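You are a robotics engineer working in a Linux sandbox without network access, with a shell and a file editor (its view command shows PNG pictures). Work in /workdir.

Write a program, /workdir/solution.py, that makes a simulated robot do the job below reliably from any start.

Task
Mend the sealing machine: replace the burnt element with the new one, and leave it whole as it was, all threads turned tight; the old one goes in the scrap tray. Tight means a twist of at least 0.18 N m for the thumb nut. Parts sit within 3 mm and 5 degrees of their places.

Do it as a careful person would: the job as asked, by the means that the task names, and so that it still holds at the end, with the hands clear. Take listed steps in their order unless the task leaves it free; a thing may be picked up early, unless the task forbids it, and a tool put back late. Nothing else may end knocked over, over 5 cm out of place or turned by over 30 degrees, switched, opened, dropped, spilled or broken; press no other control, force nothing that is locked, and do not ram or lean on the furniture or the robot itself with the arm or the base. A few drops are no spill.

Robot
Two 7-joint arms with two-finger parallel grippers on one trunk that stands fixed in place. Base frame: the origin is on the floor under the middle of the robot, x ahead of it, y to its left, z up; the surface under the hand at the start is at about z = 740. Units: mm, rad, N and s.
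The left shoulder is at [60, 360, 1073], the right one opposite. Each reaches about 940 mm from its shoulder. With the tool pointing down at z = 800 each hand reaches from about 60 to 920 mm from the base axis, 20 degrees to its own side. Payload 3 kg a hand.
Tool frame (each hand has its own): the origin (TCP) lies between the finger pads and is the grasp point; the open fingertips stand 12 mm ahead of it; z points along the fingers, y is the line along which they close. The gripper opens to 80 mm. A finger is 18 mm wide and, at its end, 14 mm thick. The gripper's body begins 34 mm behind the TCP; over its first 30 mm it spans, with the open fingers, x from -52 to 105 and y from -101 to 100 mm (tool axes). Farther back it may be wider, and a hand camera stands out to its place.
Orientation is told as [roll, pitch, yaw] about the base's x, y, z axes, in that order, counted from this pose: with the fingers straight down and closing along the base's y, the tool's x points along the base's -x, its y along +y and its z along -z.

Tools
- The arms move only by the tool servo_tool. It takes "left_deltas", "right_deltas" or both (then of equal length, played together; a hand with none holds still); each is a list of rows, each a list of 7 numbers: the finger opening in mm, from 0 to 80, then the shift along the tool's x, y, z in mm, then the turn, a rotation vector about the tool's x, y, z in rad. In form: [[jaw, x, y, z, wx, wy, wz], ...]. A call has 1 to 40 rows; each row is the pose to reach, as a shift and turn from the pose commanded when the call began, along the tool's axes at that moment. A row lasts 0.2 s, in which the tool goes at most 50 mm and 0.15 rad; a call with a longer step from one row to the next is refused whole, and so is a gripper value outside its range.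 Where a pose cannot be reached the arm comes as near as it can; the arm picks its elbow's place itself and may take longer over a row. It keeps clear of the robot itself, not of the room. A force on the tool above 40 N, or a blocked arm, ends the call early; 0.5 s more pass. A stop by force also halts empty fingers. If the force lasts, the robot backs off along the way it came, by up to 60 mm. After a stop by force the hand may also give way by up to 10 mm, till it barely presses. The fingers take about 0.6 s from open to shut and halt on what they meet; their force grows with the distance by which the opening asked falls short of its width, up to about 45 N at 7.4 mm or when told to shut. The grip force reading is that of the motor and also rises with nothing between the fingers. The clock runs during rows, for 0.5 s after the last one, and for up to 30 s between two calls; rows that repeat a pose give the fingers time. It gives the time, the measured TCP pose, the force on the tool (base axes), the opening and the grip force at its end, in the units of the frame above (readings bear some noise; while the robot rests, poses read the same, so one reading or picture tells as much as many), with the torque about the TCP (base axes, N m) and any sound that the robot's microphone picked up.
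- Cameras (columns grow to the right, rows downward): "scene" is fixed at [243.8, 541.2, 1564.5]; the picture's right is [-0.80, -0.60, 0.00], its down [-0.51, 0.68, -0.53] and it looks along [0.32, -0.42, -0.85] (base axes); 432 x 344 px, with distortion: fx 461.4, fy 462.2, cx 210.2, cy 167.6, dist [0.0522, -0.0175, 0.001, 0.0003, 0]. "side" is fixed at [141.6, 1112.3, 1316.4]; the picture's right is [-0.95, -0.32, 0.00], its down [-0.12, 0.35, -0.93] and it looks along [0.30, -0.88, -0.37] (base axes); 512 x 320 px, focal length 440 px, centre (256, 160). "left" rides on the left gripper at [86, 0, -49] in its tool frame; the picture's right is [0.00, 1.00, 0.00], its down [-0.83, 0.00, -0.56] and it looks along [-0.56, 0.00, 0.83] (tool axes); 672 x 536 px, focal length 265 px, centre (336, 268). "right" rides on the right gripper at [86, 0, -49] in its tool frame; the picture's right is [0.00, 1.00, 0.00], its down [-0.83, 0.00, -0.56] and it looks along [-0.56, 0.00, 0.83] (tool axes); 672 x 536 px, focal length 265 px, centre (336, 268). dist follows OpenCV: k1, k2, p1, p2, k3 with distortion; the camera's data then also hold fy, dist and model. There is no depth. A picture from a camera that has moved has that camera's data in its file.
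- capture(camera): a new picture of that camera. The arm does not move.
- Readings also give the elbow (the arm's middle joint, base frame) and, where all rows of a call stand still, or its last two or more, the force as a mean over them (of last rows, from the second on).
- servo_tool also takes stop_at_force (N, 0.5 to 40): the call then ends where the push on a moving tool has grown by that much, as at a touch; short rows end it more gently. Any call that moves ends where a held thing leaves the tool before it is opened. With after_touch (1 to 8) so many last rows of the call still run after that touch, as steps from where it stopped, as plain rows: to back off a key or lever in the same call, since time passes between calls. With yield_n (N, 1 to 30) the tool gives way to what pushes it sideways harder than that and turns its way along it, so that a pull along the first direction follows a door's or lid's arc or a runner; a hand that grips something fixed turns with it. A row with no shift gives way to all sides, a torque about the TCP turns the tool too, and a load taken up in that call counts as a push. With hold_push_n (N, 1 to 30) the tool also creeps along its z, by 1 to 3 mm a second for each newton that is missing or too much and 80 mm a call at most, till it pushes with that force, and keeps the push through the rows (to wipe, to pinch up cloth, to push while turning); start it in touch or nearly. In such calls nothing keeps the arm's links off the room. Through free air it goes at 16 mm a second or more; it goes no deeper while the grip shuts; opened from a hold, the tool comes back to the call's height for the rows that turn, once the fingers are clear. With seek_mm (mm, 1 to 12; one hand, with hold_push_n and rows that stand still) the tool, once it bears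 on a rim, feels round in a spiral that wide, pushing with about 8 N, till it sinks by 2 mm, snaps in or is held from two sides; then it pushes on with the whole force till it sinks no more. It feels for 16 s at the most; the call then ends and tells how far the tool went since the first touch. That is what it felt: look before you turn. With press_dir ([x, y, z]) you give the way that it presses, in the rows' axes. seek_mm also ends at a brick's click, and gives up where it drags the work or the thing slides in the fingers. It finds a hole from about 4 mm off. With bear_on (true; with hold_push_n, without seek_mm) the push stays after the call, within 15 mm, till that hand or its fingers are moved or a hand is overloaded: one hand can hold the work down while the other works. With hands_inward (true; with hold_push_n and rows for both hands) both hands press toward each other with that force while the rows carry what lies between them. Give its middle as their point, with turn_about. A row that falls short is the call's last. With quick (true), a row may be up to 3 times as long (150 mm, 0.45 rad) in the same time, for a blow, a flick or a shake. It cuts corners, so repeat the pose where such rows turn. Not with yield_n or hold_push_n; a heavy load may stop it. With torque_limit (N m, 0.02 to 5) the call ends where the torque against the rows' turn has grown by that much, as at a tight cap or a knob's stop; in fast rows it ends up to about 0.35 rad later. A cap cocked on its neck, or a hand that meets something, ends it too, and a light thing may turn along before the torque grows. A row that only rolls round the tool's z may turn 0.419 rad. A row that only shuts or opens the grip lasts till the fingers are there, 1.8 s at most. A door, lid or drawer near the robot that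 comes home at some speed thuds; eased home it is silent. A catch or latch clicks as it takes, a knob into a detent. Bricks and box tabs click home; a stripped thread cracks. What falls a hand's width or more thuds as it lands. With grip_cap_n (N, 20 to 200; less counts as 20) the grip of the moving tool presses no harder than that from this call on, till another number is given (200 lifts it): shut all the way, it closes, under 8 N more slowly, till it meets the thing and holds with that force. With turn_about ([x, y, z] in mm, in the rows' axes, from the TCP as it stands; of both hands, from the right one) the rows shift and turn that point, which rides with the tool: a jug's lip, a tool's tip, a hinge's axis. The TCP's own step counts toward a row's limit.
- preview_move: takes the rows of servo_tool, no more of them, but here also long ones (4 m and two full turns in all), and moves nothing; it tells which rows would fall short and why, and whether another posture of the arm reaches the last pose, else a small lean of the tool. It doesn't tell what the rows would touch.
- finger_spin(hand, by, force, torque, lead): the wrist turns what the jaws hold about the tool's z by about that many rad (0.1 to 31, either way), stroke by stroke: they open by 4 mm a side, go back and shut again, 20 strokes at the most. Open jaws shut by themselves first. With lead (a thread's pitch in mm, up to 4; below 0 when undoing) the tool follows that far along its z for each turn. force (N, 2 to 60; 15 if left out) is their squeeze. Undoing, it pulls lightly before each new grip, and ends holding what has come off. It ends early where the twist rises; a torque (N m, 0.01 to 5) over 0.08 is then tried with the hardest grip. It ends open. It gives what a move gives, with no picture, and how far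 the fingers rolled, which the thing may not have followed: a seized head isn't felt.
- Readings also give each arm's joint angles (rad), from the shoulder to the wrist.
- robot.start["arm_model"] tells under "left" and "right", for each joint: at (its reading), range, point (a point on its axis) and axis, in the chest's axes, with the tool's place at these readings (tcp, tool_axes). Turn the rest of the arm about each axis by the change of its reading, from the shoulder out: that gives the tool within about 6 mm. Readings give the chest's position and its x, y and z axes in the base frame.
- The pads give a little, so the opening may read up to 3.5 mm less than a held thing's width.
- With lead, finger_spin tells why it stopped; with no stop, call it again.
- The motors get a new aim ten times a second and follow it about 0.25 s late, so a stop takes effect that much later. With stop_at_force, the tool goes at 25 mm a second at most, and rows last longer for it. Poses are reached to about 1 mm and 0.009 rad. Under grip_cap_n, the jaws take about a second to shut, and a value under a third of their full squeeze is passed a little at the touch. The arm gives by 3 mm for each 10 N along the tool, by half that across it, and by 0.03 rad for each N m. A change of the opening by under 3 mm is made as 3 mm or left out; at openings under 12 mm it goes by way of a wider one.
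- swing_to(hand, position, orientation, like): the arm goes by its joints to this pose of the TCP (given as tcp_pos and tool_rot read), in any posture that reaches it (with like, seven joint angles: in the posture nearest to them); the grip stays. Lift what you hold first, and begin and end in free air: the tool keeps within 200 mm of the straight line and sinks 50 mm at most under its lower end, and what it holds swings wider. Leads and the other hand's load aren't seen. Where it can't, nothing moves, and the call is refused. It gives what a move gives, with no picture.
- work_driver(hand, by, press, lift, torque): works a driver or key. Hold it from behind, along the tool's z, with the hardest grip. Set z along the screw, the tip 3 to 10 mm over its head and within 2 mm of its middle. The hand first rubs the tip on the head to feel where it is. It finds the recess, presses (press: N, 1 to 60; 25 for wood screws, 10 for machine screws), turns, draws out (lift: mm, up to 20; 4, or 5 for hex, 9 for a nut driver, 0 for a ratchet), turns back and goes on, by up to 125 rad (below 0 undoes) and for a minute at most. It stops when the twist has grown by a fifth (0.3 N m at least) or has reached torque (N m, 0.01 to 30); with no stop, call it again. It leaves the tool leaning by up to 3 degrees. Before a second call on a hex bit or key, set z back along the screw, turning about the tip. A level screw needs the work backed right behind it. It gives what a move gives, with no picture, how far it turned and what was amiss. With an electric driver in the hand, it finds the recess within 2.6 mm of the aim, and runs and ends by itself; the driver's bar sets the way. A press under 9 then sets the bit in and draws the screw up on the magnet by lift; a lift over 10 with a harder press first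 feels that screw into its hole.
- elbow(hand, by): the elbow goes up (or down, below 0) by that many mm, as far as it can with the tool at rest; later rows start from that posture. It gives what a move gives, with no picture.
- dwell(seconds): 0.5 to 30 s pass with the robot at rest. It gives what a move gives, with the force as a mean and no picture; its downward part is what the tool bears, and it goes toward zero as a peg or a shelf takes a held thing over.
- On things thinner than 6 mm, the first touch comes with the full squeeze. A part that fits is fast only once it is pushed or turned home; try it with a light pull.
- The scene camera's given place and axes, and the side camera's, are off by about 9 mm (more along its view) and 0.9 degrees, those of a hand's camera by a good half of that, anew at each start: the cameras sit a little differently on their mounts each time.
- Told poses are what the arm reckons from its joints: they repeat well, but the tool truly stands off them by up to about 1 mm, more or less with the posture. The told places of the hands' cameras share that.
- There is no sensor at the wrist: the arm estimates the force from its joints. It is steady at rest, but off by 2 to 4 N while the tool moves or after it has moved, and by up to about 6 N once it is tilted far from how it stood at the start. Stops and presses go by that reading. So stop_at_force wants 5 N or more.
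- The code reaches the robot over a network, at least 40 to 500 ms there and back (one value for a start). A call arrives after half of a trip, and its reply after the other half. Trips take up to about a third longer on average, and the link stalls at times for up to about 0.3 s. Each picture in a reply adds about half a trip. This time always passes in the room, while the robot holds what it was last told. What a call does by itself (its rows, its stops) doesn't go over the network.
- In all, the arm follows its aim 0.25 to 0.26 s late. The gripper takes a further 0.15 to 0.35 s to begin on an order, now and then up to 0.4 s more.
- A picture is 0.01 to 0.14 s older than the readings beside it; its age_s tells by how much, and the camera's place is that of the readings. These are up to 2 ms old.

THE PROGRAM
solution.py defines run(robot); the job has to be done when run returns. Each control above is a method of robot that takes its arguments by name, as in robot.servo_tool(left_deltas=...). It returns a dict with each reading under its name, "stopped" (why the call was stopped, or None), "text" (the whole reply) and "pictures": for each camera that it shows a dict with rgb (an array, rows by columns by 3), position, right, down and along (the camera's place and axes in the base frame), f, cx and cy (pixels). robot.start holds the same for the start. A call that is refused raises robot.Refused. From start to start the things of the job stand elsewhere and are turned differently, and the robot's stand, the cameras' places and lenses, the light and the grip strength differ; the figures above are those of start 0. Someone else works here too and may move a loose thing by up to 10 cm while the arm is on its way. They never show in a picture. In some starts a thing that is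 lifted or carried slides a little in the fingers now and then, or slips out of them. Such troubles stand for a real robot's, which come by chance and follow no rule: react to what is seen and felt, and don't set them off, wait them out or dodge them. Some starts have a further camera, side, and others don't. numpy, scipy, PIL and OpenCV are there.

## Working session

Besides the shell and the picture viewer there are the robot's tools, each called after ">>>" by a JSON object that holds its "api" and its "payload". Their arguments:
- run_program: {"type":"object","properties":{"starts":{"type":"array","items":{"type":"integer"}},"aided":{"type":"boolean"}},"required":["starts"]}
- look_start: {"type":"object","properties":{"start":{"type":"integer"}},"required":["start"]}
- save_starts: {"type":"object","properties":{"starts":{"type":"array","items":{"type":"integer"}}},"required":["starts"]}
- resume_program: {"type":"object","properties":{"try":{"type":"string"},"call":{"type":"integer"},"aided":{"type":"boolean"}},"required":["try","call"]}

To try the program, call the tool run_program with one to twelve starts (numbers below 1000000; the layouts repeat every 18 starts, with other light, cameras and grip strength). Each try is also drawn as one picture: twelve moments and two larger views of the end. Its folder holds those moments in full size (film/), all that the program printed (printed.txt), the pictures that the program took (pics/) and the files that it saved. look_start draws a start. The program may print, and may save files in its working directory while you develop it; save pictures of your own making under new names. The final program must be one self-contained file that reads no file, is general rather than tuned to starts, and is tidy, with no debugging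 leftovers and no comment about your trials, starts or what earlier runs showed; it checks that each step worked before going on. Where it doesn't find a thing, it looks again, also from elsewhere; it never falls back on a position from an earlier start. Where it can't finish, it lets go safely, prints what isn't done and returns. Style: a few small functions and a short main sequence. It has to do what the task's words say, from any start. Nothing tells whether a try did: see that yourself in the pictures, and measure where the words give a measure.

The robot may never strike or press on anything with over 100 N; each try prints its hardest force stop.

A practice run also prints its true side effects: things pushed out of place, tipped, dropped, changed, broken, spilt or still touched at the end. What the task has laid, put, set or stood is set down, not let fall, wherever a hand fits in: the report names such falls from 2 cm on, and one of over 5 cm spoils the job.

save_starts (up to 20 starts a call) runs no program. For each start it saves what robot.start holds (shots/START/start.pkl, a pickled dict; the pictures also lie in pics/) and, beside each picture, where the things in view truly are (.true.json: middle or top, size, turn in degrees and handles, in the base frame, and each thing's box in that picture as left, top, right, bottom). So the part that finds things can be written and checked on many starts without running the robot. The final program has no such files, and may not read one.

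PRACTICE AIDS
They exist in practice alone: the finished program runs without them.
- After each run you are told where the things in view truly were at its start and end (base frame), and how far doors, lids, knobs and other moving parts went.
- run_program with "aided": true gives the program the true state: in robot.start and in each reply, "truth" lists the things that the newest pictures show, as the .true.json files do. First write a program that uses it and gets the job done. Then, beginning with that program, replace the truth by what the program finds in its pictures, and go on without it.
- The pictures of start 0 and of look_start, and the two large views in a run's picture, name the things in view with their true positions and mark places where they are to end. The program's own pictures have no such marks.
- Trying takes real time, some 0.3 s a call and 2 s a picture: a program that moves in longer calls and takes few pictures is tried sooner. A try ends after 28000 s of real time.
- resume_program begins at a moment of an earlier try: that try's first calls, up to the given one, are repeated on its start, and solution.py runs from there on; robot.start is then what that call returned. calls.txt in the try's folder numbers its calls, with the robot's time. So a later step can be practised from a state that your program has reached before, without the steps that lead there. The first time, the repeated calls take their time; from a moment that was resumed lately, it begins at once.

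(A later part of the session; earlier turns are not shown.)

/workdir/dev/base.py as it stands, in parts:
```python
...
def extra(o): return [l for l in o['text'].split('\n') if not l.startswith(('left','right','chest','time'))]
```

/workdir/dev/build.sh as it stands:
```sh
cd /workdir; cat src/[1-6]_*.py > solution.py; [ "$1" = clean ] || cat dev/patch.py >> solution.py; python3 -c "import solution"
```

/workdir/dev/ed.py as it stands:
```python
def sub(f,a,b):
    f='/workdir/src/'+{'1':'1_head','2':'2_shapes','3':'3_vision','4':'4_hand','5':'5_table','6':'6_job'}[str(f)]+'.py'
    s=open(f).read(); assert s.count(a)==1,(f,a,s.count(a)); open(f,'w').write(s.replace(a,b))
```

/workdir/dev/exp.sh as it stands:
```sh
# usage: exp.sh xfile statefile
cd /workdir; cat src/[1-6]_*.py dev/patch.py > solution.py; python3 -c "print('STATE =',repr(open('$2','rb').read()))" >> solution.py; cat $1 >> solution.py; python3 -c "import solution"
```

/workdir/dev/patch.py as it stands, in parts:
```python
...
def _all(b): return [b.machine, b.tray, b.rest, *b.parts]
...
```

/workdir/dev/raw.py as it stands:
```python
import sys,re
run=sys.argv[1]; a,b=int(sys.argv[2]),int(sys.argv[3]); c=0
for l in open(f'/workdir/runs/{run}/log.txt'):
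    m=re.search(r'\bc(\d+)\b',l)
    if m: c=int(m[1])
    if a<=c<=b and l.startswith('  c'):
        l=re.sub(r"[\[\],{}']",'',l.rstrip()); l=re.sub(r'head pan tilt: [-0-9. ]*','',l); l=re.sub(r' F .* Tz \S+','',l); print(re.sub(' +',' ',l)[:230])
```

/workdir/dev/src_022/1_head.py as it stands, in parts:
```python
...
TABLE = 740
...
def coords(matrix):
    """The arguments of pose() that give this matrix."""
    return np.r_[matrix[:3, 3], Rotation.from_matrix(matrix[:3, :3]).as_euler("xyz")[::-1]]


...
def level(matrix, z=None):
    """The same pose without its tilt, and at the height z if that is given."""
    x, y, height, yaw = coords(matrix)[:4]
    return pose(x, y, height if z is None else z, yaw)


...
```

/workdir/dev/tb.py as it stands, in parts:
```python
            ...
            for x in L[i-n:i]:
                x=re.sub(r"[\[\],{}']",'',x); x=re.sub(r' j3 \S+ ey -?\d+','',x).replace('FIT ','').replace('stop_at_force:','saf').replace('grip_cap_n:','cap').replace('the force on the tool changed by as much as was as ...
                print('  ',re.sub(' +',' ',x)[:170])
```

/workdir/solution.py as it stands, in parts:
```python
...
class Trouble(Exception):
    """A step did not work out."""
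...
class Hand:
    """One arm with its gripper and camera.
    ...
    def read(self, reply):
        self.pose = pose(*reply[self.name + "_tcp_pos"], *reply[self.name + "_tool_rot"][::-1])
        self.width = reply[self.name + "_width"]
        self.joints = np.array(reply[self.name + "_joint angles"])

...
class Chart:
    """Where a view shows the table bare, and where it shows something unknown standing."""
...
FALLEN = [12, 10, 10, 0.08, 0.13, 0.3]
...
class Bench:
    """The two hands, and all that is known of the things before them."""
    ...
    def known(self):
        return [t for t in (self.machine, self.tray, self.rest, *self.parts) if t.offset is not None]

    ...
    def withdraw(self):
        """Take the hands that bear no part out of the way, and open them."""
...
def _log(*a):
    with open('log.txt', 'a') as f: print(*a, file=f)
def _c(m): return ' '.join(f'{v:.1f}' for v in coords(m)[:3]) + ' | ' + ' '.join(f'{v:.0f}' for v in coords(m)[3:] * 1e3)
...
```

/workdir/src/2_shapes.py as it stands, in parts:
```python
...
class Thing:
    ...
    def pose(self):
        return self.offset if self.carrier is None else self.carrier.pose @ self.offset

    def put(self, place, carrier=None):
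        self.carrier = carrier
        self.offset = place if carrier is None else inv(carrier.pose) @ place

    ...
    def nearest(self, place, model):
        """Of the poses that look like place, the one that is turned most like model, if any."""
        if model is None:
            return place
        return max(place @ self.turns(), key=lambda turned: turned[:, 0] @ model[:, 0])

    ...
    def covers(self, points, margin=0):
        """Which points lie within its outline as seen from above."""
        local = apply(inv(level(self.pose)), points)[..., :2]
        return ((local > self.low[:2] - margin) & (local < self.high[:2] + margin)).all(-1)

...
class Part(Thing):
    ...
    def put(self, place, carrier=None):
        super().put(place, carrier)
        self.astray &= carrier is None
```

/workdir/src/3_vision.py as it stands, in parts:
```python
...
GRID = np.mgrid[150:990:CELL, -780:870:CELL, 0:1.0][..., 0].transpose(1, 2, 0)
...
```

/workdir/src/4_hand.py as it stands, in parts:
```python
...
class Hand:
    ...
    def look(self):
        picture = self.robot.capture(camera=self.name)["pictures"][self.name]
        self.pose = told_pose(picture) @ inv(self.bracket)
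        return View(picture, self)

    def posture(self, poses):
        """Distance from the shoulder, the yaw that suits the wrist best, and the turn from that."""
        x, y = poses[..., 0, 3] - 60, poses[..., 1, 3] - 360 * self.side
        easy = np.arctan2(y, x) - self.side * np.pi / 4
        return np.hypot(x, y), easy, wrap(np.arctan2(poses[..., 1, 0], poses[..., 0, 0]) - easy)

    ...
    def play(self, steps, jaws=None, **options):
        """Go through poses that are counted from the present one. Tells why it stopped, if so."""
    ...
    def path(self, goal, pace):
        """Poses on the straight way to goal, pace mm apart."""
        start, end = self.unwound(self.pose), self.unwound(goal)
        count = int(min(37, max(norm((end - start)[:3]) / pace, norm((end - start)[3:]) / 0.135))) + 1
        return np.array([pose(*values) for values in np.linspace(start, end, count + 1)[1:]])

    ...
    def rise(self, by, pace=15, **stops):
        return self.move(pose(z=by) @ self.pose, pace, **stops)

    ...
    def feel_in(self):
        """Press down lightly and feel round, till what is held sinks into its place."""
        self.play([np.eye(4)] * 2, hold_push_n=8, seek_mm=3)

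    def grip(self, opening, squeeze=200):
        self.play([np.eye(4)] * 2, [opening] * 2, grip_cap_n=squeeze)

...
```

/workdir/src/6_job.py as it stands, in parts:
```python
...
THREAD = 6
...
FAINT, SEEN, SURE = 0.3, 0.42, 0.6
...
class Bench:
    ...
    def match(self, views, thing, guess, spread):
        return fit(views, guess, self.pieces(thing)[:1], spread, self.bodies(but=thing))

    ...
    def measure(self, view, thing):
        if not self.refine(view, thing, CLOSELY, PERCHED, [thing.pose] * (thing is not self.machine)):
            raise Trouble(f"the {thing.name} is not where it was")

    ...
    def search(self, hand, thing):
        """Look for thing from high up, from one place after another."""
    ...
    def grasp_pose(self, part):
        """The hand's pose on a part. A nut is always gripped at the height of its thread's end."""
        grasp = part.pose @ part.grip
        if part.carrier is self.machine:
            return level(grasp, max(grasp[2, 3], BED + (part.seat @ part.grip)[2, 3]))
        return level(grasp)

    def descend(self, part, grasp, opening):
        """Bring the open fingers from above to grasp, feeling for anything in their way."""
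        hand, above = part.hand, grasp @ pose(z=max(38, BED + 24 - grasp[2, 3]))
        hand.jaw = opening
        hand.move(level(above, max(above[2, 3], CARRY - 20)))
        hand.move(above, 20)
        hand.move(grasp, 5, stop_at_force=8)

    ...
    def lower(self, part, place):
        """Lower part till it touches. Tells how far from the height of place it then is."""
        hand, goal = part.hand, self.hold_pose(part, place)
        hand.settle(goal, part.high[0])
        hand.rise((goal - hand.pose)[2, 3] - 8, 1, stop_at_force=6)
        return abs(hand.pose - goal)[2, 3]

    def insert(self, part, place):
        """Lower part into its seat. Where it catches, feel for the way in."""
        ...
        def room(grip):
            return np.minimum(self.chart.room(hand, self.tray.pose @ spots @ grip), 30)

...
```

```bash
cd /workdir && cat > /tmp/e.py <<'EOF'
import sys; sys.path.insert(0,'dev')
from ed import sub
sub(4,'''        values, (_, easy, turn) = coords(place), self.posture(place)
        values[3] = easy + np.clip(turn, -2.8, 2.8)
''','''        values, (_, easy, turn) = coords(place), self.posture(place)
        values[3] = easy + (turn if place is self.pose else np.clip(turn, -2.8, 2.8))
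''')
sub(4,'''    def grip(self''','''    def wiggle(self, pivot, by):
        """Press down lightly and turn to and fro about a point pivot mm ahead."""
        yaws = by * np.sin(np.linspace(0, 2 * np.pi, 25))
        self.play([pose(pivot) @ pose(yaw=yaw) @ pose(-pivot) for yaw in [*yaws, 0, 0]], hold_push_n=7)

    def grip(self''')
sub(6,'''        """Measure a thing's pose. Other guesses, with a wider spread, have to fit clearly better."""
        place, quality = self.match([view], thing, thing.pose, spread)
        for rival, merit in (self.match([view], thing, guess, wider) for guess in guesses):
            if merit - 0.1 > quality:
                place, quality = rival, merit - 0.1
''','''        """Measure a thing's pose. If in doubt, try other guesses too, with a wider spread."""
        place, quality = self.match([view], thing, thing.pose, spread)
        for guess in guesses if quality < SURE else ():
            rival, merit = self.match([view], thing, guess, wider)
            if merit - 0.1 > quality:
                place, quality = rival, merit - 0.1
''')
sub(6,'''        if part is self.arm:
            for shift in 1.8, -1.8, 3.6, -3.6:
                if gap > 2.5:
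                    hand.rise(8, 4)
                    gap = self.lower(part, place @ pose(shift))
        elif gap > 2.5:
            hand.feel_in()
        return abs(part.pose - place)[2, 3] < 2.6
''','''        for sweep in 0.012, 0.022:
            if gap > 2.5:
                hand.wiggle(100, sweep) if part is self.arm else hand.feel_in()
                gap = abs(part.pose - place)[2, 3]
        return gap < 3.5
''')
sub(6,'''        self.descend(part, self.grasp_pose(part), part.width + 20)
        self.measure(hand.look(), part)
        if norm((hand.pose - self.grasp_pose(part))[:3, 3]) > 4:
''','''        self.descend(part, self.grasp_pose(part), part.width + 20)
        self.measure(hand.look(), part)
        if norm((hand.pose - self.grasp_pose(part))[:2, 3]) > 4 or (hand.pose - self.grasp_pose(part))[2, 3] > 4:
''')
sub(6,'''                nut.offset = nut.seat @ pose(z=-THREAD)
''','''                nut.offset = level(nut.offset, nut.seat[2, 3] - THREAD)
''')
sub(6,'''        part.put(part.nearest(hand.pose @ offset, hand.pose), hand)
''','''        if part.carrier is None and part.pose[2, 3] < TABLE + 8:
            self.chart.bare |= part.covers(GRID, 30) & ~self.chart.unknown
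        part.put(part.nearest(hand.pose @ offset, hand.pose), hand)
''')
sub(5,'if room.max() < 8:','if room.max() < 0:')
EOF
python3 /tmp/e.py && sh dev/build.sh && grep -n "== refit press arm" runs/024_start14/log.txt | head -1; ls runs/024_start14/s*.pkl | tail -20 | tr '\n' ' '; sed -n 1,3p runs/024_start14/calls.txt | cut -c1-200; sed -n 512,518p runs/024_start14/calls.txt | cut -c1-120; python3 dev/raw.py 024_start14 511 516
```

```text
857:== refit press arm c514 t1408 cpu76
runs/024_start14/s105.pkl runs/024_start14/s146.pkl runs/024_start14/s177.pkl runs/024_start14/s216.pkl runs/024_start14/s253.pkl runs/024_start14/s27.pkl runs/024_start14/s288.pkl runs/024_start14/s327.pkl runs/024_start14/s366.pkl runs/024_start14/s408.pkl runs/024_start14/s463.pkl runs/024_start14/s492.pkl runs/024_start14/s514.pkl runs/024_start14/s574.pkl runs/024_start14/s61.pkl 1 2.0 s swing_to
2 3.9 s swing_to
3 4.2 s capture
512 1406.2 s finger_spin
513 1408.0 s servo_tool
514 1408.3 s capture
515 1410.9 s servo_tool
516 1413.1 s servo_tool
517 1416.0 s swing_to
518 1417.6 s servo_tool
 c511 t1394 l n10 567.5 151.0 824.4 -1.117 -0.002 -0.002 w 32.2 j3 -0.012 ey 281
 c512 t1406 l spin 567.2 150.0 824.2 -1.127 X fingers rolled: 0.017 strokes: 2 stopped: the twist at the wrist rose to the torque asked for
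 c513 t1408 l n5 567.7 150.7 823.2 -1.517 0.0 0.002 w 38.2 j3 0.068 ey 291
 c515 t1411 l n8 567.3 151.1 899.8 -1.517 0.0 0.002 w 38.2 j3 0.089 ey 306
 c516 t1413 l n7 454.9 299.5 900.2 -1.517 0.0 0.002 w 38.2 j3 -0.005 ey 353
```

```bash
cd /workdir && cat > dev/xr.py <<'EOF'

# resume from a saved state: skip SKIP steps, do COUNT steps
def _restore(b):
    st=pickle.loads(STATE); _st['bench']=b
    who={'left':b.hands[0],'right':b.hands[1],'machine':b.machine,None:None}
    for t,(c,o) in zip(_all(b),st['things']): t.carrier=who[c]; t.offset=None if o is None else np.array(o)
    for h,(m,c,br,j) in zip(b.hands,st['hands']): h.mount,h.cast,h.bracket,h.jaw=np.array(m),np.array(c),np.array(br),j
    for p,a in zip(b.parts,st.get('astray',[False]*9)): p.astray=a
    for h,f in zip(b.hands,st.get('front',[[480,300,900],[480,-250,900]])): h.front=np.array(f)
    if any(p.astray for p in b.parts):
        h=[p.hand for p in b.parts if p.astray][0]; b.withdraw(); b.chart=Chart(h.look(),b.known())
Bench.survey=_restore
_persist=persist; _k=[0]
def persist(action,*a,**k):
    if action.__name__ in ('park','scrap','refit','tighten'):
        _k[0]+=1
        if not SKIP<_k[0]<=SKIP+COUNT: return
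    return _persist(action,*a,**k)
_run2=run
def run(robot):
    robot.start['pictures']={h:dict(position=[0,0,0],right=[1,0,0],down=[0,1,0],along=[0,0,1]) for h in ('left','right')}
    _run2(robot)
EOF
cat > dev/res.sh <<'EOF'
# usage: res.sh statefile skip count [extra.py]
cd /workdir; cat src/[1-6]_*.py dev/patch.py > solution.py; python3 -c "print('STATE =',repr(open('$1','rb').read())); print('SKIP, COUNT = $2, $3')" >> solution.py; cat dev/xr.py $4 >> solution.py; python3 -c "import solution"
EOF
sh dev/res.sh runs/024_start14/s514.pkl 13 1 && echo ok
```

```text
ok
```

>>> {"api": "resume_program", "payload": {"try": "024_start14", "call": 514, "aided": true}}

```text
start 14: the program ran to its end; ended at 1503 s after 46 calls; force stops 0; side effects: none; picture: runs/025_start14/film.png
truly, at the start (base frame, mm): sealing machine middle [568.0, 13.0, 795.0], turned -87.0 degrees; new element middle [552.0, 357.0, 760.0], turned 15.0 degrees; tape cover middle [573.0, 33.0, 804.0], turned -87.0 degrees; clamp frame middle [573.0, 33.0, 805.0], turned -87.0 degrees; press arm middle [573.0, 20.0, 834.0], turned -87.0 degrees; thumb nut middle [566.0, 150.0, 809.0], turned -87.0 degrees; thumb nut middle [579.0, -83.0, 809.0], turned -87.0 degrees; burnt element middle [573.0, 33.0, 802.0], turned -87.0 degrees; scrap tray top [506.0, -242.0, 744.0], turned 91.0 degrees; scrap tray middle [506.0, -242.0, 752.0], turned -89.0 degrees; spares rest middle [552.0, 357.0, 748.0], turned -75.0 degrees; leaflet middle [810.0, 47.0, 873.0], turned -102.0 degrees
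truly, at the end (base frame, mm): sealing machine middle [568.0, 14.0, 795.0], turned -87.0 degrees; new element middle [574.0, 34.0, 802.0], turned -87.0 degrees; tape cover middle [574.0, 35.0, 804.0], turned -87.0 degrees; clamp frame middle [574.0, 35.0, 805.0], turned -87.0 degrees; press arm middle [574.0, 21.0, 834.0], turned -87.0 degrees; thumb nut middle [567.0, 151.0, 809.0], turned 69.0 degrees; thumb nut middle [579.0, -83.0, 808.0], turned -21.0 degrees; burnt element middle [497.0, -241.0, 748.0], turned 2.0 degrees; scrap tray top [506.0, -242.0, 744.0], turned 91.0 degrees; scrap tray middle [506.0, -242.0, 752.0], turned -89.0 degrees; spares rest middle [552.0, 357.0, 748.0], turned -75.0 degrees
```

```bash
cd /workdir && cat > dev/lg.py <<'EOF'
import sys,re
# lg.py RUN MODE FROM TO ; modes: s steps, f fits and contacts, a all
run=sys.argv[1]; mode=sys.argv[2] if len(sys.argv)>2 else 'f'; a=int(sys.argv[3]) if len(sys.argv)>3 else 0; b=int(sys.argv[4]) if len(sys.argv)>4 else 10**9
c=0
for l in open(f'/workdir/runs/{run}/log.txt'):
    l=l.rstrip(); m=re.search(r'\bc(\d+)\b',l)
    if m: c=int(m[1])
    if not a<=c<=b: continue
    if l.startswith('  c'):
        if mode!='a' and not (' X ' in l or 'stop_at' in l or 'hold_push' in l or 'grip_cap' in l): continue
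        l=re.sub(r"[\[\],{}']",'',l).replace('stop_at_force:','saf').replace('grip_cap_n:','cap').replace('the force on the tool changed by as much as was asked','touch')
        l=re.sub(r'; the comm.*','',l); l=re.sub(r' Tz \S+ j3 \S+ ey -?\d+','',l); l=re.sub(r'stopped in row (\d+) \(\w+ hand\):',r'r\1',l); l=re.sub(r' t\d+ ',' ',l)[:170]
    if l.startswith('LOOK') and mode!='a': continue
    if mode=='s' and ('FIT' in l or l.startswith('  c')): continue
    m=re.search(r'FIT.* s20 q(\S+)',l)
    if m and float(m[1])<.45: continue
    print(re.sub(' +',' ',l.replace('FIT ','')))
EOF
python3 dev/lg.py 025_start14 f 25 44
```

```text
 v5 press arm s2 q0.93 at 573.4 34.2 875.4 | 1633 0 -6 d -0.1 0.1 0.3 | 0 -1 -0
 c28 r n8 saf 10 574.6 31.1 874.9 1.623 -0.007 0.0 w 32.0 F 1.5 -0.1 -2.8
 v6 press arm s2 q0.93 at 574.8 34.4 849.6 | 1624 -7 -0 d -0.2 -0.0 0.0 | -0 -0 -0
 c30 r n4 saf 10 573.7 31.3 868.0 1.623 0.004 0.0 w 32.0 F 0.9 -0.5 -3.3
 c37 r n40 saf 6 574.9 31.4 838.8 1.621 0.012 -0.002 w 32.0 F 0.6 2.3 -1.2 X r31 touch
 c38 r n27 hold_push_n: 7 574.4 31.7 838.6 1.62 0.004 -0.001 w 32.0 F 0.6 4.8 2.9
 c39 r n2 cap 200 574.6 31.5 838.9 1.62 0.005 -0.001 w 41.9 F 0.4 1.0 0.3
 -> set_down machine 0.0 0.0 13.0 | 3142 0 0
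 v7 machine s3 q0.92 at 574.3 35.0 797.7 | -1517 1 0 d -0.5 -0.0 -0.3 | 0 1 0
 v7 machine s3 q0.92 at 574.3 35.2 797.7 | -1517 1 -0 d -0.2 -0.0 -0.3 | 0 1 -0
 v7 press arm s3 q0.87 at 575.1 34.7 811.0 | 1627 0 -0 d -0.5 -0.7 0.0 | 2 0 -0
 -> refit machine 0.5 0.7 13.0 | -3139 0 -0
```

```bash
cd /workdir && cat > dev/xd.py <<'EOF'

# practice only: let go of a carried part now and then, to exercise the recovery
_rng=[None]; _arm={}; _done=set()
_lift=Bench.lift
def lift(self,part,offset):
    if _rng[0] is None: _rng[0]=np.random.default_rng(int(self.machine.pose[0,3]*1000)%100000)
    key=(id(part),part.carrier is None); _arm.clear()
    if key not in _done and not part.astray and _rng[0].random()<CHANCE.get(part.name,.3): _arm.update(part=part,rows=int(_rng[0].integers(8,60)))
    _done.add(key); return _lift(self,part,offset)
Bench.lift=lift
_play=Hand.play
def play(self,steps,jaws=None,**o):
    p=_arm.get('part')
    if p is None or p.carrier is not self or jaws is not None: return _play(self,steps,jaws,**o)
    n=_arm['rows']
    if n>=len(steps): _arm['rows']-=len(steps); return _play(self,steps,jaws,**o)
    _arm.clear(); steps=list(steps)[:n+3]
    _play(self,steps,[self.jaw]*n+[self.width+8]*(len(steps)-n),**o); self.grip(self.width); self.rise(25); self.grip(0)
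    _log('## DROPPED',p.name,_c(self.pose)); raise Trouble('dropped '+p.name)
Hand.play=play
_sf=Bench.spot_fallen
def spot_fallen(self,views,part):
    t0=time.process_time(); r=_sf(self,views,part)
    ts=[t for t in (_st['truth'] or []) if t['name']==part.name and 'centre' in t]
    _log('## FALLEN',r,part.name,f'v{views[0].n}',_c(part.pose@pose(*(part.low+part.high)/2)),'true',[(t['centre'],t['yaw'],t['tilt']) for t in ts],f'{time.process_time()-t0:.0f}s'); return r
Bench.spot_fallen=spot_fallen
EOF
sh dev/build.sh && echo "CHANCE={'press arm':.25,'thumb nut':.25}" >> solution.py && cat dev/xd.py >> solution.py && python3 -c "import solution" && echo ok
```

```text
ok
```

>>> {"api": "run_program", "payload": {"starts": [19,20,21,33,24,26], "aided": true}}

```text
start 19: the program ran to its end; ended at 993 s after 426 calls; force stops 0; side effects: mend frame is still touched; picture: runs/026_start19/film.png
truly, at the start (base frame, mm): sealing machine middle [467.0, -80.0, 795.0], turned -66.0 degrees; new element middle [506.0, 235.0, 760.0], turned -3.0 degrees; tape cover middle [464.0, -59.0, 804.0], turned -66.0 degrees; clamp frame middle [464.0, -59.0, 805.0], turned -66.0 degrees; press arm middle [469.0, -71.0, 834.0], turned -66.0 degrees; thumb nut middle [416.0, 48.0, 809.0], turned -66.0 degrees; thumb nut middle [512.0, -166.0, 809.0], turned -66.0 degrees; burnt element middle [464.0, -59.0, 802.0], turned -66.0 degrees; scrap tray top [544.0, -316.0, 744.0], turned 90.0 degrees; scrap tray middle [544.0, -316.0, 752.0], turned -90.0 degrees; spares rest middle [506.0, 235.0, 748.0], turned -93.0 degrees
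truly, at the end (base frame, mm): sealing machine middle [467.0, -79.0, 795.0], turned -66.0 degrees; new element middle [506.0, 235.0, 760.0], turned -3.0 degrees; tape cover middle [464.0, -58.0, 804.0], turned -67.0 degrees; clamp frame middle [434.0, 516.0, 776.0], turned -101.0 degrees; press arm middle [587.0, -490.0, 763.0], turned -168.0 degrees; thumb nut middle [461.0, 325.0, 746.0], turned 95.0 degrees; thumb nut middle [384.0, -200.0, 746.0], turned 42.0 degrees; burnt element middle [464.0, -59.0, 802.0], turned -66.0 degrees; scrap tray top [544.0, -316.0, 744.0], turned 90.0 degrees; tea towel middle [674.0, 520.0, 763.0], its own corners [[736.0, 622.0, 774.0], [622.0, 603.0, 741.0], [667.0, 473.0, 798.0], [770.0, 456.0, 745.0]], 26% lying open; spares rest middle [506.0, 235.0, 748.0], turned -93.0 degrees; scrap tray middle [544.0, -316.0, 752.0], turned -90.0 degrees
Trying again: dropped thumb nut.
Trying again: dropped clamp frame.
Trying again: the clamp frame does not go down.
Trying again: the clamp frame does not go down.
Trying again: the clamp frame does not go down.
Trying again: the clamp frame does not go down.
Trying again: the clamp frame does not go down.
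Trying again: the clamp frame does not go down.
Stopped: the clamp frame does not go down. Not done: park the clamp frame, park the tape cover, scrap the burnt element, refit the new element, refit the tape cover, refit the clamp frame, refit the thumb nut, refit the thumb nut, tighten the thumb nut, tighten the thumb nut, refit the press arm
Trying again: the clamp frame does not go down.
Trying again: the clamp frame does not go down.
Trying again: the clamp frame does not go down.
Trying again: the clamp frame does not go down.
Trying again: the clamp frame does not go down.
Trying again: the clamp frame does not go down.
Trying again: the clamp frame does not go down.
The hands are not clear: the clamp frame does not go down.

start 20: the program ran to its end; ended at 1843 s after 756 calls; force stops 0; side effects: none; picture: runs/026_start20/film.png
truly, at the start (base frame, mm): sealing machine middle [572.0, 37.0, 795.0], turned -122.0 degrees; new element middle [579.0, 363.0, 760.0], turned 27.0 degrees; tape cover middle [587.0, 51.0, 804.0], turned -122.0 degrees; clamp frame middle [587.0, 51.0, 805.0], turned -122.0 degrees; press arm middle [581.0, 40.0, 834.0], turned -122.0 degrees; thumb nut middle [649.0, 150.0, 809.0], turned -122.0 degrees; thumb nut middle [526.0, -48.0, 809.0], turned -122.0 degrees; burnt element middle [587.0, 51.0, 802.0], turned -122.0 degrees; scrap tray top [656.0, -251.0, 744.0], turned 87.0 degrees; spares rest middle [579.0, 363.0, 748.0], turned -63.0 degrees; scrap tray middle [656.0, -251.0, 752.0], turned -93.0 degrees
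truly, at the end (base frame, mm): sealing machine middle [572.0, 37.0, 795.0], turned -122.0 degrees; new element middle [588.0, 51.0, 802.0], turned -122.0 degrees; tape cover middle [588.0, 51.0, 804.0], turned -122.0 degrees; clamp frame middle [589.0, 51.0, 805.0], turned -122.0 degrees; press arm middle [581.0, 40.0, 834.0], turned -122.0 degrees; thumb nut middle [649.0, 150.0, 809.0], turned 18.0 degrees; thumb nut middle [525.0, -48.0, 808.0], turned -72.0 degrees; burnt element middle [652.0, -250.0, 748.0], turned -3.0 degrees; scrap tray top [656.0, -251.0, 744.0], turned 87.0 degrees; spares rest middle [579.0, 363.0, 748.0], turned -63.0 degrees
Trying again: dropped thumb nut.
Trying again: dropped clamp frame.
Trying again: dropped tape cover.
Trying again: the press arm does not go down.
Trying again: the press arm does not go down.

start 21: the program ran to its end; ended at 2227 s after 880 calls; force stops 1, the hardest at 40 N; side effects: none; picture: runs/026_start21/film.png
truly, at the start (base frame, mm): sealing machine middle [601.0, 2.0, 795.0], turned -99.0 degrees; new element middle [547.0, 340.0, 760.0], turned 4.0 degrees; tape cover middle [610.0, 21.0, 804.0], turned -99.0 degrees; clamp frame middle [610.0, 21.0, 805.0], turned -99.0 degrees; press arm middle [608.0, 8.0, 834.0], turned -99.0 degrees; thumb nut middle [628.0, 137.0, 809.0], turned -99.0 degrees; thumb nut middle [592.0, -95.0, 809.0], turned -99.0 degrees; burnt element middle [610.0, 21.0, 802.0], turned -99.0 degrees; scrap tray top [542.0, -248.0, 744.0], turned 88.0 degrees; scrap tray middle [542.0, -248.0, 752.0], turned -92.0 degrees; leaflet middle [823.0, 44.0, 873.0], turned -84.0 degrees; spares rest middle [547.0, 340.0, 748.0], turned -86.0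 degrees
truly, at the end (base frame, mm): sealing machine middle [596.0, 3.0, 795.0], turned -99.0 degrees; new element middle [605.0, 21.0, 802.0], turned -99.0 degrees; tape cover middle [606.0, 19.0, 804.0], turned -99.0 degrees; clamp frame middle [606.0, 22.0, 805.0], turned -99.0 degrees; press arm middle [602.0, 8.0, 834.0], turned -99.0 degrees; thumb nut middle [623.0, 137.0, 809.0], turned -67.0 degrees; thumb nut middle [587.0, -94.0, 809.0], turned -24.0 degrees; burnt element middle [528.0, -249.0, 748.0], turned -2.0 degrees; scrap tray top [542.0, -247.0, 744.0], turned 88.0 degrees; spares rest middle [547.0, 340.0, 748.0], turned -86.0 degrees; scrap tray middle [542.0, -247.0, 752.0], turned -92.0 degrees
Trying again: dropped thumb nut.
Trying again: the fingers were stopped at the nut.
Trying again: dropped burnt element.
Trying again: dropped press arm.
Trying again: the press arm does not go down.
Trying again: the fingers did not get round the press arm.
Trying again: the press arm does not go down.
Trying again: the press arm does not go down.

start 33: the program ran to its end; ended at 1024 s after 365 calls; force stops 0; side effects: mend burnt was dropped, not set down; picture: runs/026_start33/film.png
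truly, at the start (base frame, mm): sealing machine middle [635.0, 7.0, 795.0], turned -142.0 degrees; new element middle [608.0, 375.0, 760.0], turned 16.0 degrees; tape cover middle [655.0, 14.0, 804.0], turned -142.0 degrees; clamp frame middle [655.0, 14.0, 805.0], turned -142.0 degrees; press arm middle [645.0, 6.0, 834.0], turned -142.0 degrees; thumb nut middle [747.0, 87.0, 809.0], turned -142.0 degrees; thumb nut middle [563.0, -58.0, 809.0], turned -142.0 degrees; burnt element middle [655.0, 14.0, 802.0], turned -142.0 degrees; scrap tray top [638.0, -247.0, 744.0], turned 70.0 degrees; scrap tray middle [638.0, -247.0, 752.0], turned -110.0 degrees; spares rest middle [608.0, 375.0, 748.0], turned -74.0 degrees
truly, at the end (base frame, mm): sealing machine middle [636.0, 7.0, 795.0], turned -142.0 degrees; new element middle [608.0, 375.0, 760.0], turned 16.0 degrees; tape cover middle [530.0, 142.0, 746.0], turned -82.0 degrees; clamp frame middle [718.0, 251.0, 745.0], turned -131.0 degrees; press arm middle [642.0, -409.0, 763.0], turned 176.0 degrees; thumb nut middle [583.0, 258.0, 746.0], turned 83.0 degrees; thumb nut middle [678.0, -138.0, 746.0], turned 99.0 degrees; burnt element middle [579.0, -119.0, 744.0], turned -154.0 degrees; scrap tray top [638.0, -247.0, 744.0], turned 70.0 degrees; spares rest middle [608.0, 375.0, 748.0], turned -74.0 degrees
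Trying again: dropped thumb nut.
Trying again: dropped burnt element.
Trying again: the fingers cannot get at the burnt element.
Trying again: the fingers cannot get at the burnt element.
Trying again: the fingers cannot get at the burnt element.
Trying again: the fingers cannot get at the burnt element.
Trying again: the fingers cannot get at the burnt element.
Trying again: the fingers cannot get at the burnt element.
Stopped: the fingers cannot get at the burnt element. Not done: scrap the burnt element, refit the new element, refit the tape cover, refit the clamp frame, refit the thumb nut, refit the thumb nut, tighten the thumb nut, tighten the thumb nut, refit the press arm

start 24: the program ran to its end; ended at 684 s after 277 calls; force stops 0; side effects: mend burnt is still touched; mend burnt was dropped, not set down; picture: runs/026_start24/film.png
truly, at the start (base frame, mm): sealing machine middle [585.0, -12.0, 795.0], turned -109.0 degrees; new element middle [599.0, 244.0, 760.0], turned -8.0 degrees; tape cover middle [597.0, 5.0, 804.0], turned -109.0 degrees; clamp frame middle [597.0, 5.0, 805.0], turned -109.0 degrees; press arm middle [593.0, -8.0, 834.0], turned -109.0 degrees; thumb nut middle [636.0, 115.0, 809.0], turned -109.0 degrees; thumb nut middle [558.0, -106.0, 809.0], turned -109.0 degrees; burnt element middle [597.0, 5.0, 802.0], turned -109.0 degrees; scrap tray top [552.0, -324.0, 744.0], turned 104.0 degrees; scrap tray middle [552.0, -324.0, 752.0], turned -76.0 degrees; spares rest middle [599.0, 244.0, 748.0], turned -98.0 degrees; leaflet middle [845.0, -84.0, 873.0], turned -85.0 degrees
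truly, at the end (base frame, mm): sealing machine middle [583.0, -12.0, 795.0], turned -109.0 degrees; new element middle [599.0, 244.0, 760.0], turned -8.0 degrees; tape cover middle [780.0, 259.0, 746.0], turned 87.0 degrees; clamp frame middle [478.0, 544.0, 745.0], turned -100.0 degrees; press arm middle [637.0, -490.0, 763.0], turned -153.0 degrees; thumb nut middle [506.0, 350.0, 746.0], turned 96.0 degrees; thumb nut middle [473.0, -230.0, 746.0], turned -44.0 degrees; burnt element middle [553.0, -323.0, 890.0], turned -166.0 degrees; scrap tray top [552.0, -324.0, 744.0], turned 104.0 degrees; scrap tray middle [552.0, -324.0, 752.0], turned -76.0 degrees; leaflet middle [845.0, -84.0, 873.0], turned -85.0 degrees; spares rest middle [599.0, 244.0, 748.0], turned -98.0 degrees
Trying again: the machine is not where it was.
Trying again: dropped burnt element.
Trying again: there is no room for the burnt element.
Trying again: there is no room for the burnt element.
Trying again: there is no room for the burnt element.
Trying again: there is no room for the burnt element.
Trying again: there is no room for the burnt element.
Trying again: there is no room for the burnt element.
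Stopped: there is no room for the burnt element. Not done: scrap the burnt element, refit the new element, refit the tape cover, refit the clamp frame, refit the thumb nut, refit the thumb nut, tighten the thumb nut, tighten the thumb nut, refit the press arm
Trying again: there is no room for the burnt element.
Trying again: there is no room for the burnt element.
Trying again: there is no room for the burnt element.
Trying again: there is no room for the burnt element.
Trying again: there is no room for the burnt element.
Trying again: there is no room for the burnt element.
Trying again: there is no room for the burnt element.
The hands are not clear: there is no room for the burnt element.

start 26: the program ran to its end; ended at 2510 s after 1149 calls; force stops 1, the hardest at 40 N; side effects: mend burnt was dropped, not set down; picture: runs/026_start26/film.png
truly, at the start (base frame, mm): sealing machine middle [471.0, 30.0, 795.0], turned -122.0 degrees; new element middle [564.0, 287.0, 760.0], turned 7.0 degrees; tape cover middle [486.0, 44.0, 804.0], turned -122.0 degrees; clamp frame middle [486.0, 44.0, 805.0], turned -122.0 degrees; press arm middle [479.0, 33.0, 834.0], turned -122.0 degrees; thumb nut middle [548.0, 143.0, 809.0], turned -122.0 degrees; thumb nut middle [424.0, -55.0, 809.0], turned -122.0 degrees; burnt element middle [486.0, 44.0, 802.0], turned -122.0 degrees; scrap tray top [511.0, -275.0, 744.0], turned 60.0 degrees; spares rest middle [564.0, 287.0, 748.0], turned -83.0 degrees; scrap tray middle [511.0, -275.0, 752.0], turned -120.0 degrees; leaflet middle [825.0, 89.0, 873.0], turned -91.0 degrees
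truly, at the end (base frame, mm): sealing machine middle [468.0, 31.0, 795.0], turned -122.0 degrees; new element middle [484.0, 45.0, 802.0], turned -122.0 degrees; tape cover middle [483.0, 44.0, 804.0], turned -122.0 degrees; clamp frame middle [484.0, 45.0, 805.0], turned -122.0 degrees; press arm middle [476.0, 34.0, 834.0], turned -122.0 degrees; thumb nut middle [546.0, 144.0, 809.0], turned 28.0 degrees; thumb nut middle [421.0, -54.0, 808.0], turned -123.0 degrees; burnt element middle [507.0, -278.0, 748.0], turned 150.0 degrees; scrap tray top [508.0, -279.0, 744.0], turned 59.0 degrees; scrap tray middle [508.0, -279.0, 752.0], turned -121.0 degrees; spares rest middle [564.0, 287.0, 748.0], turned -83.0 degrees
Trying again: dropped burnt element.
Trying again: the burnt element is not where it was.
Trying again: dropped new element.
Trying again: dropped tape cover.
Trying again: the tape cover does not sit right.
Trying again: dropped clamp frame.
Trying again: dropped press arm.
Trying again: the fingers did not get round the press arm.
Trying again: the press arm does not go down.
Trying again: the press arm does not sit right.
Trying again: the press arm does not sit right.
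Trying again: the press arm does not go down.
```

```bash
cd /workdir; ls; ls src dev runs | head -120; wc -l src/*
```

```text
dev
m_scene.png
pics
runs
shots
solution.py
src
start0
v.png
v2.png
dev:
P1.pkl
P2.pkl
P3.pkl
base.py
build.sh
cal011.pkl
e1.py
e2.py
e3.py
e4.py
e5.py
e6.py
e7.py
e8.py
eb.py
ed.py
exp.sh
fit1.py
fit2.py
fit3.py
fit4.py
g1.py
lg.py
lib.py
meas.py
mont.py
patch.py
raw.py
res.sh
src_022
t1.py
t2.py
t3.py
t4.py
t5.py
t6.py
t7.py
t8.py
tb.py
util.py
x1.py
x2.py
xd.py
xr.py

runs:
002_start0
003_start0
004_start0
005_start0
006_start0
007_start0
008_start0
009_start0
010_start1
010_start2
010_start3
010_start4
010_start5
010_start6
011_start1
011_start13
011_start14
011_start16
011_start4
011_start9
012_start0
013_start0
014_start0
015_start0
016_start0
017_start0
018_start0
019_start0
019_start1
019_start14
019_start4
020_start4
021_start0
021_start1
021_start14
021_start4
022_start0
022_start1
022_start2
022_start3
022_start5
022_start6
022_start7
022_start8
023_start0
023_start10
023_start11
023_start12
023_start4
023_start9
024_start13
024_start14
024_start15
024_start16
024_start17
024_start27
025_start14
026_start19
026_start20
026_start21
026_start24
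026_start26
026_start33

src:
1_head.py
2_shapes.py
3_vision.py
4_hand.py
5_table.py
6_job.py
   55 src/1_head.py
  164 src/2_shapes.py
  177 src/3_vision.py
  147 src/4_hand.py
   94 src/5_table.py
  464 src/6_job.py
 1101 total
```

```bash
cd /workdir; cat src/1_* src/2_*
```

```text
"""Replace the burnt element of the sealing machine.

Lengths are in mm, angles in rad. A pose is a 4 x 4 matrix with z up. A hand's pose lies at its
TCP, with x pointing away from its camera. A thing's pose lies at the middle of its underside,
with x along its length; the machine's lies at the middle of its bed, with x toward the hinge.
"""
from itertools import product
from operator import itemgetter

import cv2
import numpy as np
from numpy.linalg import inv, norm
from scipy import ndimage
from scipy.optimize import least_squares
from scipy.spatial import ConvexHull
from scipy.spatial.transform import Rotation

TABLE = 740
RANDOM = np.random.default_rng(0)


class Trouble(Exception):
    """A step did not work out."""


# ---------------------------------------------------------------- poses

def pose(x=0, y=0, z=0, yaw=0, pitch=0, roll=0):
    matrix = np.eye(4)
    matrix[:3, :3] = Rotation.from_euler("xyz", [roll, pitch, yaw]).as_matrix()
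    matrix[:3, 3] = x, y, z
    return matrix


def coords(matrix):
    """The arguments of pose() that give this matrix."""
    return np.r_[matrix[:3, 3], Rotation.from_matrix(matrix[:3, :3]).as_euler("xyz")[::-1]]


def apply(matrix, points):
    return np.asarray(points, float) @ matrix[:3, :3].T + matrix[:3, 3]


def level(matrix, z=None):
    """The same pose without its tilt, and at the height z if that is given."""
    x, y, height, yaw = coords(matrix)[:4]
    return pose(x, y, height if z is None else z, yaw)


def wrap(angle):
    return (angle + np.pi) % (2 * np.pi) - np.pi


HALF_TURN = pose(yaw=np.pi)


# ---------------------------------------------------------------- shapes

class Solid:
    """A convex body: its faces hide things, and its edges can be matched to a picture."""

    def __init__(self, points):
        hull = ConvexHull(points)
        self.faces = np.unique(hull.equations.round(4), axis=0)
        face, corner = np.nonzero(hull.neighbors > np.arange(len(hull.neighbors))[:, None])
        normals = hull.equations[np.c_[face, hull.neighbors[face, corner]], :3]
        ends = hull.points[hull.simplices[face[:, None], (corner[:, None] + [1, 2]) % 3]]
        bend = (normals[:, 0] * normals[:, 1]).sum(1)
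        real = bend < 0.9999
        self.ends, self.normals, self.sharp = ends[real], normals[real], bend[real] < 0.5

    def edges(self, eye):
        """End points of the outline and the sharp edges, as seen from eye."""
        facing = (self.normals * (eye - self.ends[:, :1])).sum(2) > 0
        return self.ends[np.where(self.sharp, facing.any(1), facing.sum(1) == 1)]

    def hides(self, points, eye):
        start = points @ self.faces[:, :3].T + self.faces[:, 3] + 0.25
        slope = (eye - points) @ self.faces[:, :3].T + 1e-9
        enter = np.where(slope < 0, -start / slope, 0).max(1, initial=0)
        leave = np.where(slope > 0, -start / slope, 1).min(1, initial=1)
        return enter < leave


def block(x, y, z, radius=0):
    """A box with rounded edges. x, y and z are ranges; a single number means both ways."""
    spans = [sorted(s) if np.ndim(s) else (-s, s) for s in (x, y, z)]
    corners = np.array(list(product(*[(low + radius, high - radius) for low, high in spans])))
    turn = np.arange(16) * np.pi / 8
    ring = np.c_[np.cos(turn), np.sin(turn), 0 * turn] * radius
    ball = np.vstack([np.roll(ring, k, axis=1) for k in range(3)])
    return Solid((corners[:, None] + ball).reshape(-1, 3))


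def disc(x, radius, z):
    """An upright cylinder; a very thin one serves as the rim of a hole."""
    turn = np.arange(24) * np.pi / 12
    return Solid([(x + radius * np.cos(a), radius * np.sin(a), h) for a in turn for h in z])


def fingers(width):
    """Generous outlines of a gripper, in its hand's frame."""
    solids = [block((-33, 52), 101, (37, 90))]
    for side in (1, -1):
        for rings in ((-12.5, -1, 15), (8, -1, 17)), ((8, 6, 17), (22, 15, 28), (45, 0, 28)):
            solids.append(Solid([(x, side * (width / 2 + y), z) for x in (-11, 11)
                                 for z, *span in rings for y in span]))
    return solids


def underside(width):
    """Points all over the underside of a gripper and its camera, in its hand's frame."""
    patches = [((-34, 34), (-101, 101), 35), ((-105, -34), (-25, 25), 35)]
    for side, (*span, z) in product((1, -1), ((0, 14, -12), (14, 17, 2), (17, 28, 14))):
        patches.append(((-9, 9), side * (width / 2 + np.array(span)), z))
    return np.array([point for *spans, z in patches for point in
                     product(*[np.linspace(*span, int(np.ptp(span) / 7) + 2) for span in spans], [z])])


BOTH = (1, -1)
PRONG = (4.3, 36.3), (4.3, 47.2), (9.2, 52.8), (13.7, 52.8), (13.7, 36.3)
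MACHINE = ([block((-145, 184.6), 39.8, (-48.6, 0), 4.9), block(102, 9.1, (0.2, 0.25)),
            block((-115, 35), (-40.2, -40.15), (-43.3, -8.9))]
           + [block((149.3, 176.7), (20 * s, 25.8 * s), (0, 36.3)) for s in BOTH]
           + [Solid([(163 + x * end, y * s, z) for x, z in PRONG for y in (20, 25.8)])
              for s in BOTH for end in BOTH]
           + [disc(117 * s, 3, (0, 17)) for s in BOTH] + [disc(92 * s, 1.9, (0, 9)) for s in BOTH])
ELEMENT = ([block(84, 6.9, (0, 8.9))] + [disc(92 * s, 7.4, (0, 4.2)) for s in BOTH]
           + [disc(92 * s, 2.5, (4.2, 4.25)) for s in BOTH])
COVER = [block(80, 10.4, (1.5, 12.4))] + [block(80, (10.4 * s, 19 * s), (0, 1.5)) for s in BOTH]
FRAME = [solid for s in BOTH for solid in (
    block((102.3 * s, 133 * s), 24, (0, 2.5)), block(102.3, (11.6 * s, 24 * s), (0, 2.5)),
    block(95, (21.7 * s, 24 * s), (2.5, 10.1)), disc(117 * s, 3.85, (2.5, 2.55)))]
NUT = [disc(0, 12.75, (0, 12)), disc(0, 3.3, (12, 12.05))]
ARM = [block((-178.4, 126), 16.2, (13.4, 35.2), 2.6), block((70.7, 151.7), 20.5, (22.8, 45.4), 6.7),
       block((-166, -160), 30, (24, 30), 2.9)]
TRAY = [block(124.5, 49.5, (24.45, 24.5)), block(121, 46, (1.95, 2))]


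# Colours are tests on a = log(red / green) and b = log(blue / green), both counted from the
# table's, and on the log of the brightness against the surroundings.
COLOURS = {
    "blue": lambda a, b, light: b - a > 0.25,
    "blue and black": lambda a, b, light: (b - a > 0.25) | (light < -0.6),
    "red": lambda a, b, light: a > 0.6,
    "orange": lambda a, b, light: (b < -0.4) & (a > 0.15) & (a < 0.6),
    "brass": lambda a, b, light: (b < -0.55) & (a < 0.6),
    "white": lambda a, b, light: (light > 0.1) & (np.hypot(a, b) < 0.2),
    "dark": lambda a, b, light: (light < -0.1) & (np.hypot(a - 0.14, b + 0.15) < 0.2),
    "steel": lambda a, b, light: (np.abs(light) > 0.07) & (np.hypot(a, b) < 0.15),
}


class Thing:
    """Something that stands free or is borne by a carrier: a hand, or the machine."""

    def __init__(self, name, solids, colour, height=TABLE, symmetry=2):
        self.name, self.solids, self.colour = name, solids, COLOURS[colour]
        self.height, self.symmetry = height, symmetry
        corners = np.vstack([solid.ends.reshape(-1, 3) for solid in solids])
        self.low, self.high = corners.min(0), corners.max(0)
        self.carrier = self.offset = None

    @property
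    def pose(self):
        return self.offset if self.carrier is None else self.carrier.pose @ self.offset

    def put(self, place, carrier=None):
        self.carrier = carrier
        self.offset = place if carrier is None else inv(carrier.pose) @ place

    def turns(self):
        """The turns after which it looks the same."""
        return np.array([pose(yaw=2 * np.pi * k / self.symmetry) for k in range(self.symmetry)])

    def nearest(self, place, model):
        """Of the poses that look like place, the one that is turned most like model, if any."""
        if model is None:
            return place
        return max(place @ self.turns(), key=lambda turned: turned[:, 0] @ model[:, 0])

    def apart(self, one, other):
        """How far its ends lie apart in two poses."""
        if self.symmetry > 2:
            return norm((one - other)[:3, 3])
        return norm(apply(one - other, [[self.low[0], 0, 0], [self.high[0], 0, 0]]), axis=1).max()

    def covers(self, points, margin=0):
        """Which points lie within its outline as seen from above."""
        local = apply(inv(level(self.pose)), points)[..., :2]
        return ((local > self.low[:2] - margin) & (local < self.high[:2] + margin)).all(-1)

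    def relief(self, points):
        """The height of its top over points, or 0 where it does not cover them."""
        local, heights = apply(inv(level(self.pose)), points)[..., :2], np.zeros(points.shape[:-1])
        for solid in self.solids:
            low, high = np.percentile(solid.ends, [0, 100], axis=(0, 1))
            heights[((local > low[:2]) & (local < high[:2])).all(-1)] = self.pose[2, 3] + high[2]
        return heights


class Part(Thing):
    """A part of the machine.

    seat is its pose on the machine, and entry how far above that it is clear of everything.
    grip is the hand's pose on it, width the opening at which the fingers meet it, and leeway
    how far from its middle it can be gripped at need.
    """

    def __init__(self, name, solids, colour, hand, seat, entry, grip, width,
                 leeway=60, squeeze=200, **more):
        super().__init__(name, solids, colour, **more)
        self.hand, self.seat, self.entry = hand, seat, entry
        self.grip, self.width, self.leeway, self.squeeze = grip, width, leeway, squeeze
        self.astray = False

    def put(self, place, carrier=None):
        super().put(place, carrier)
        self.astray &= carrier is None
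```

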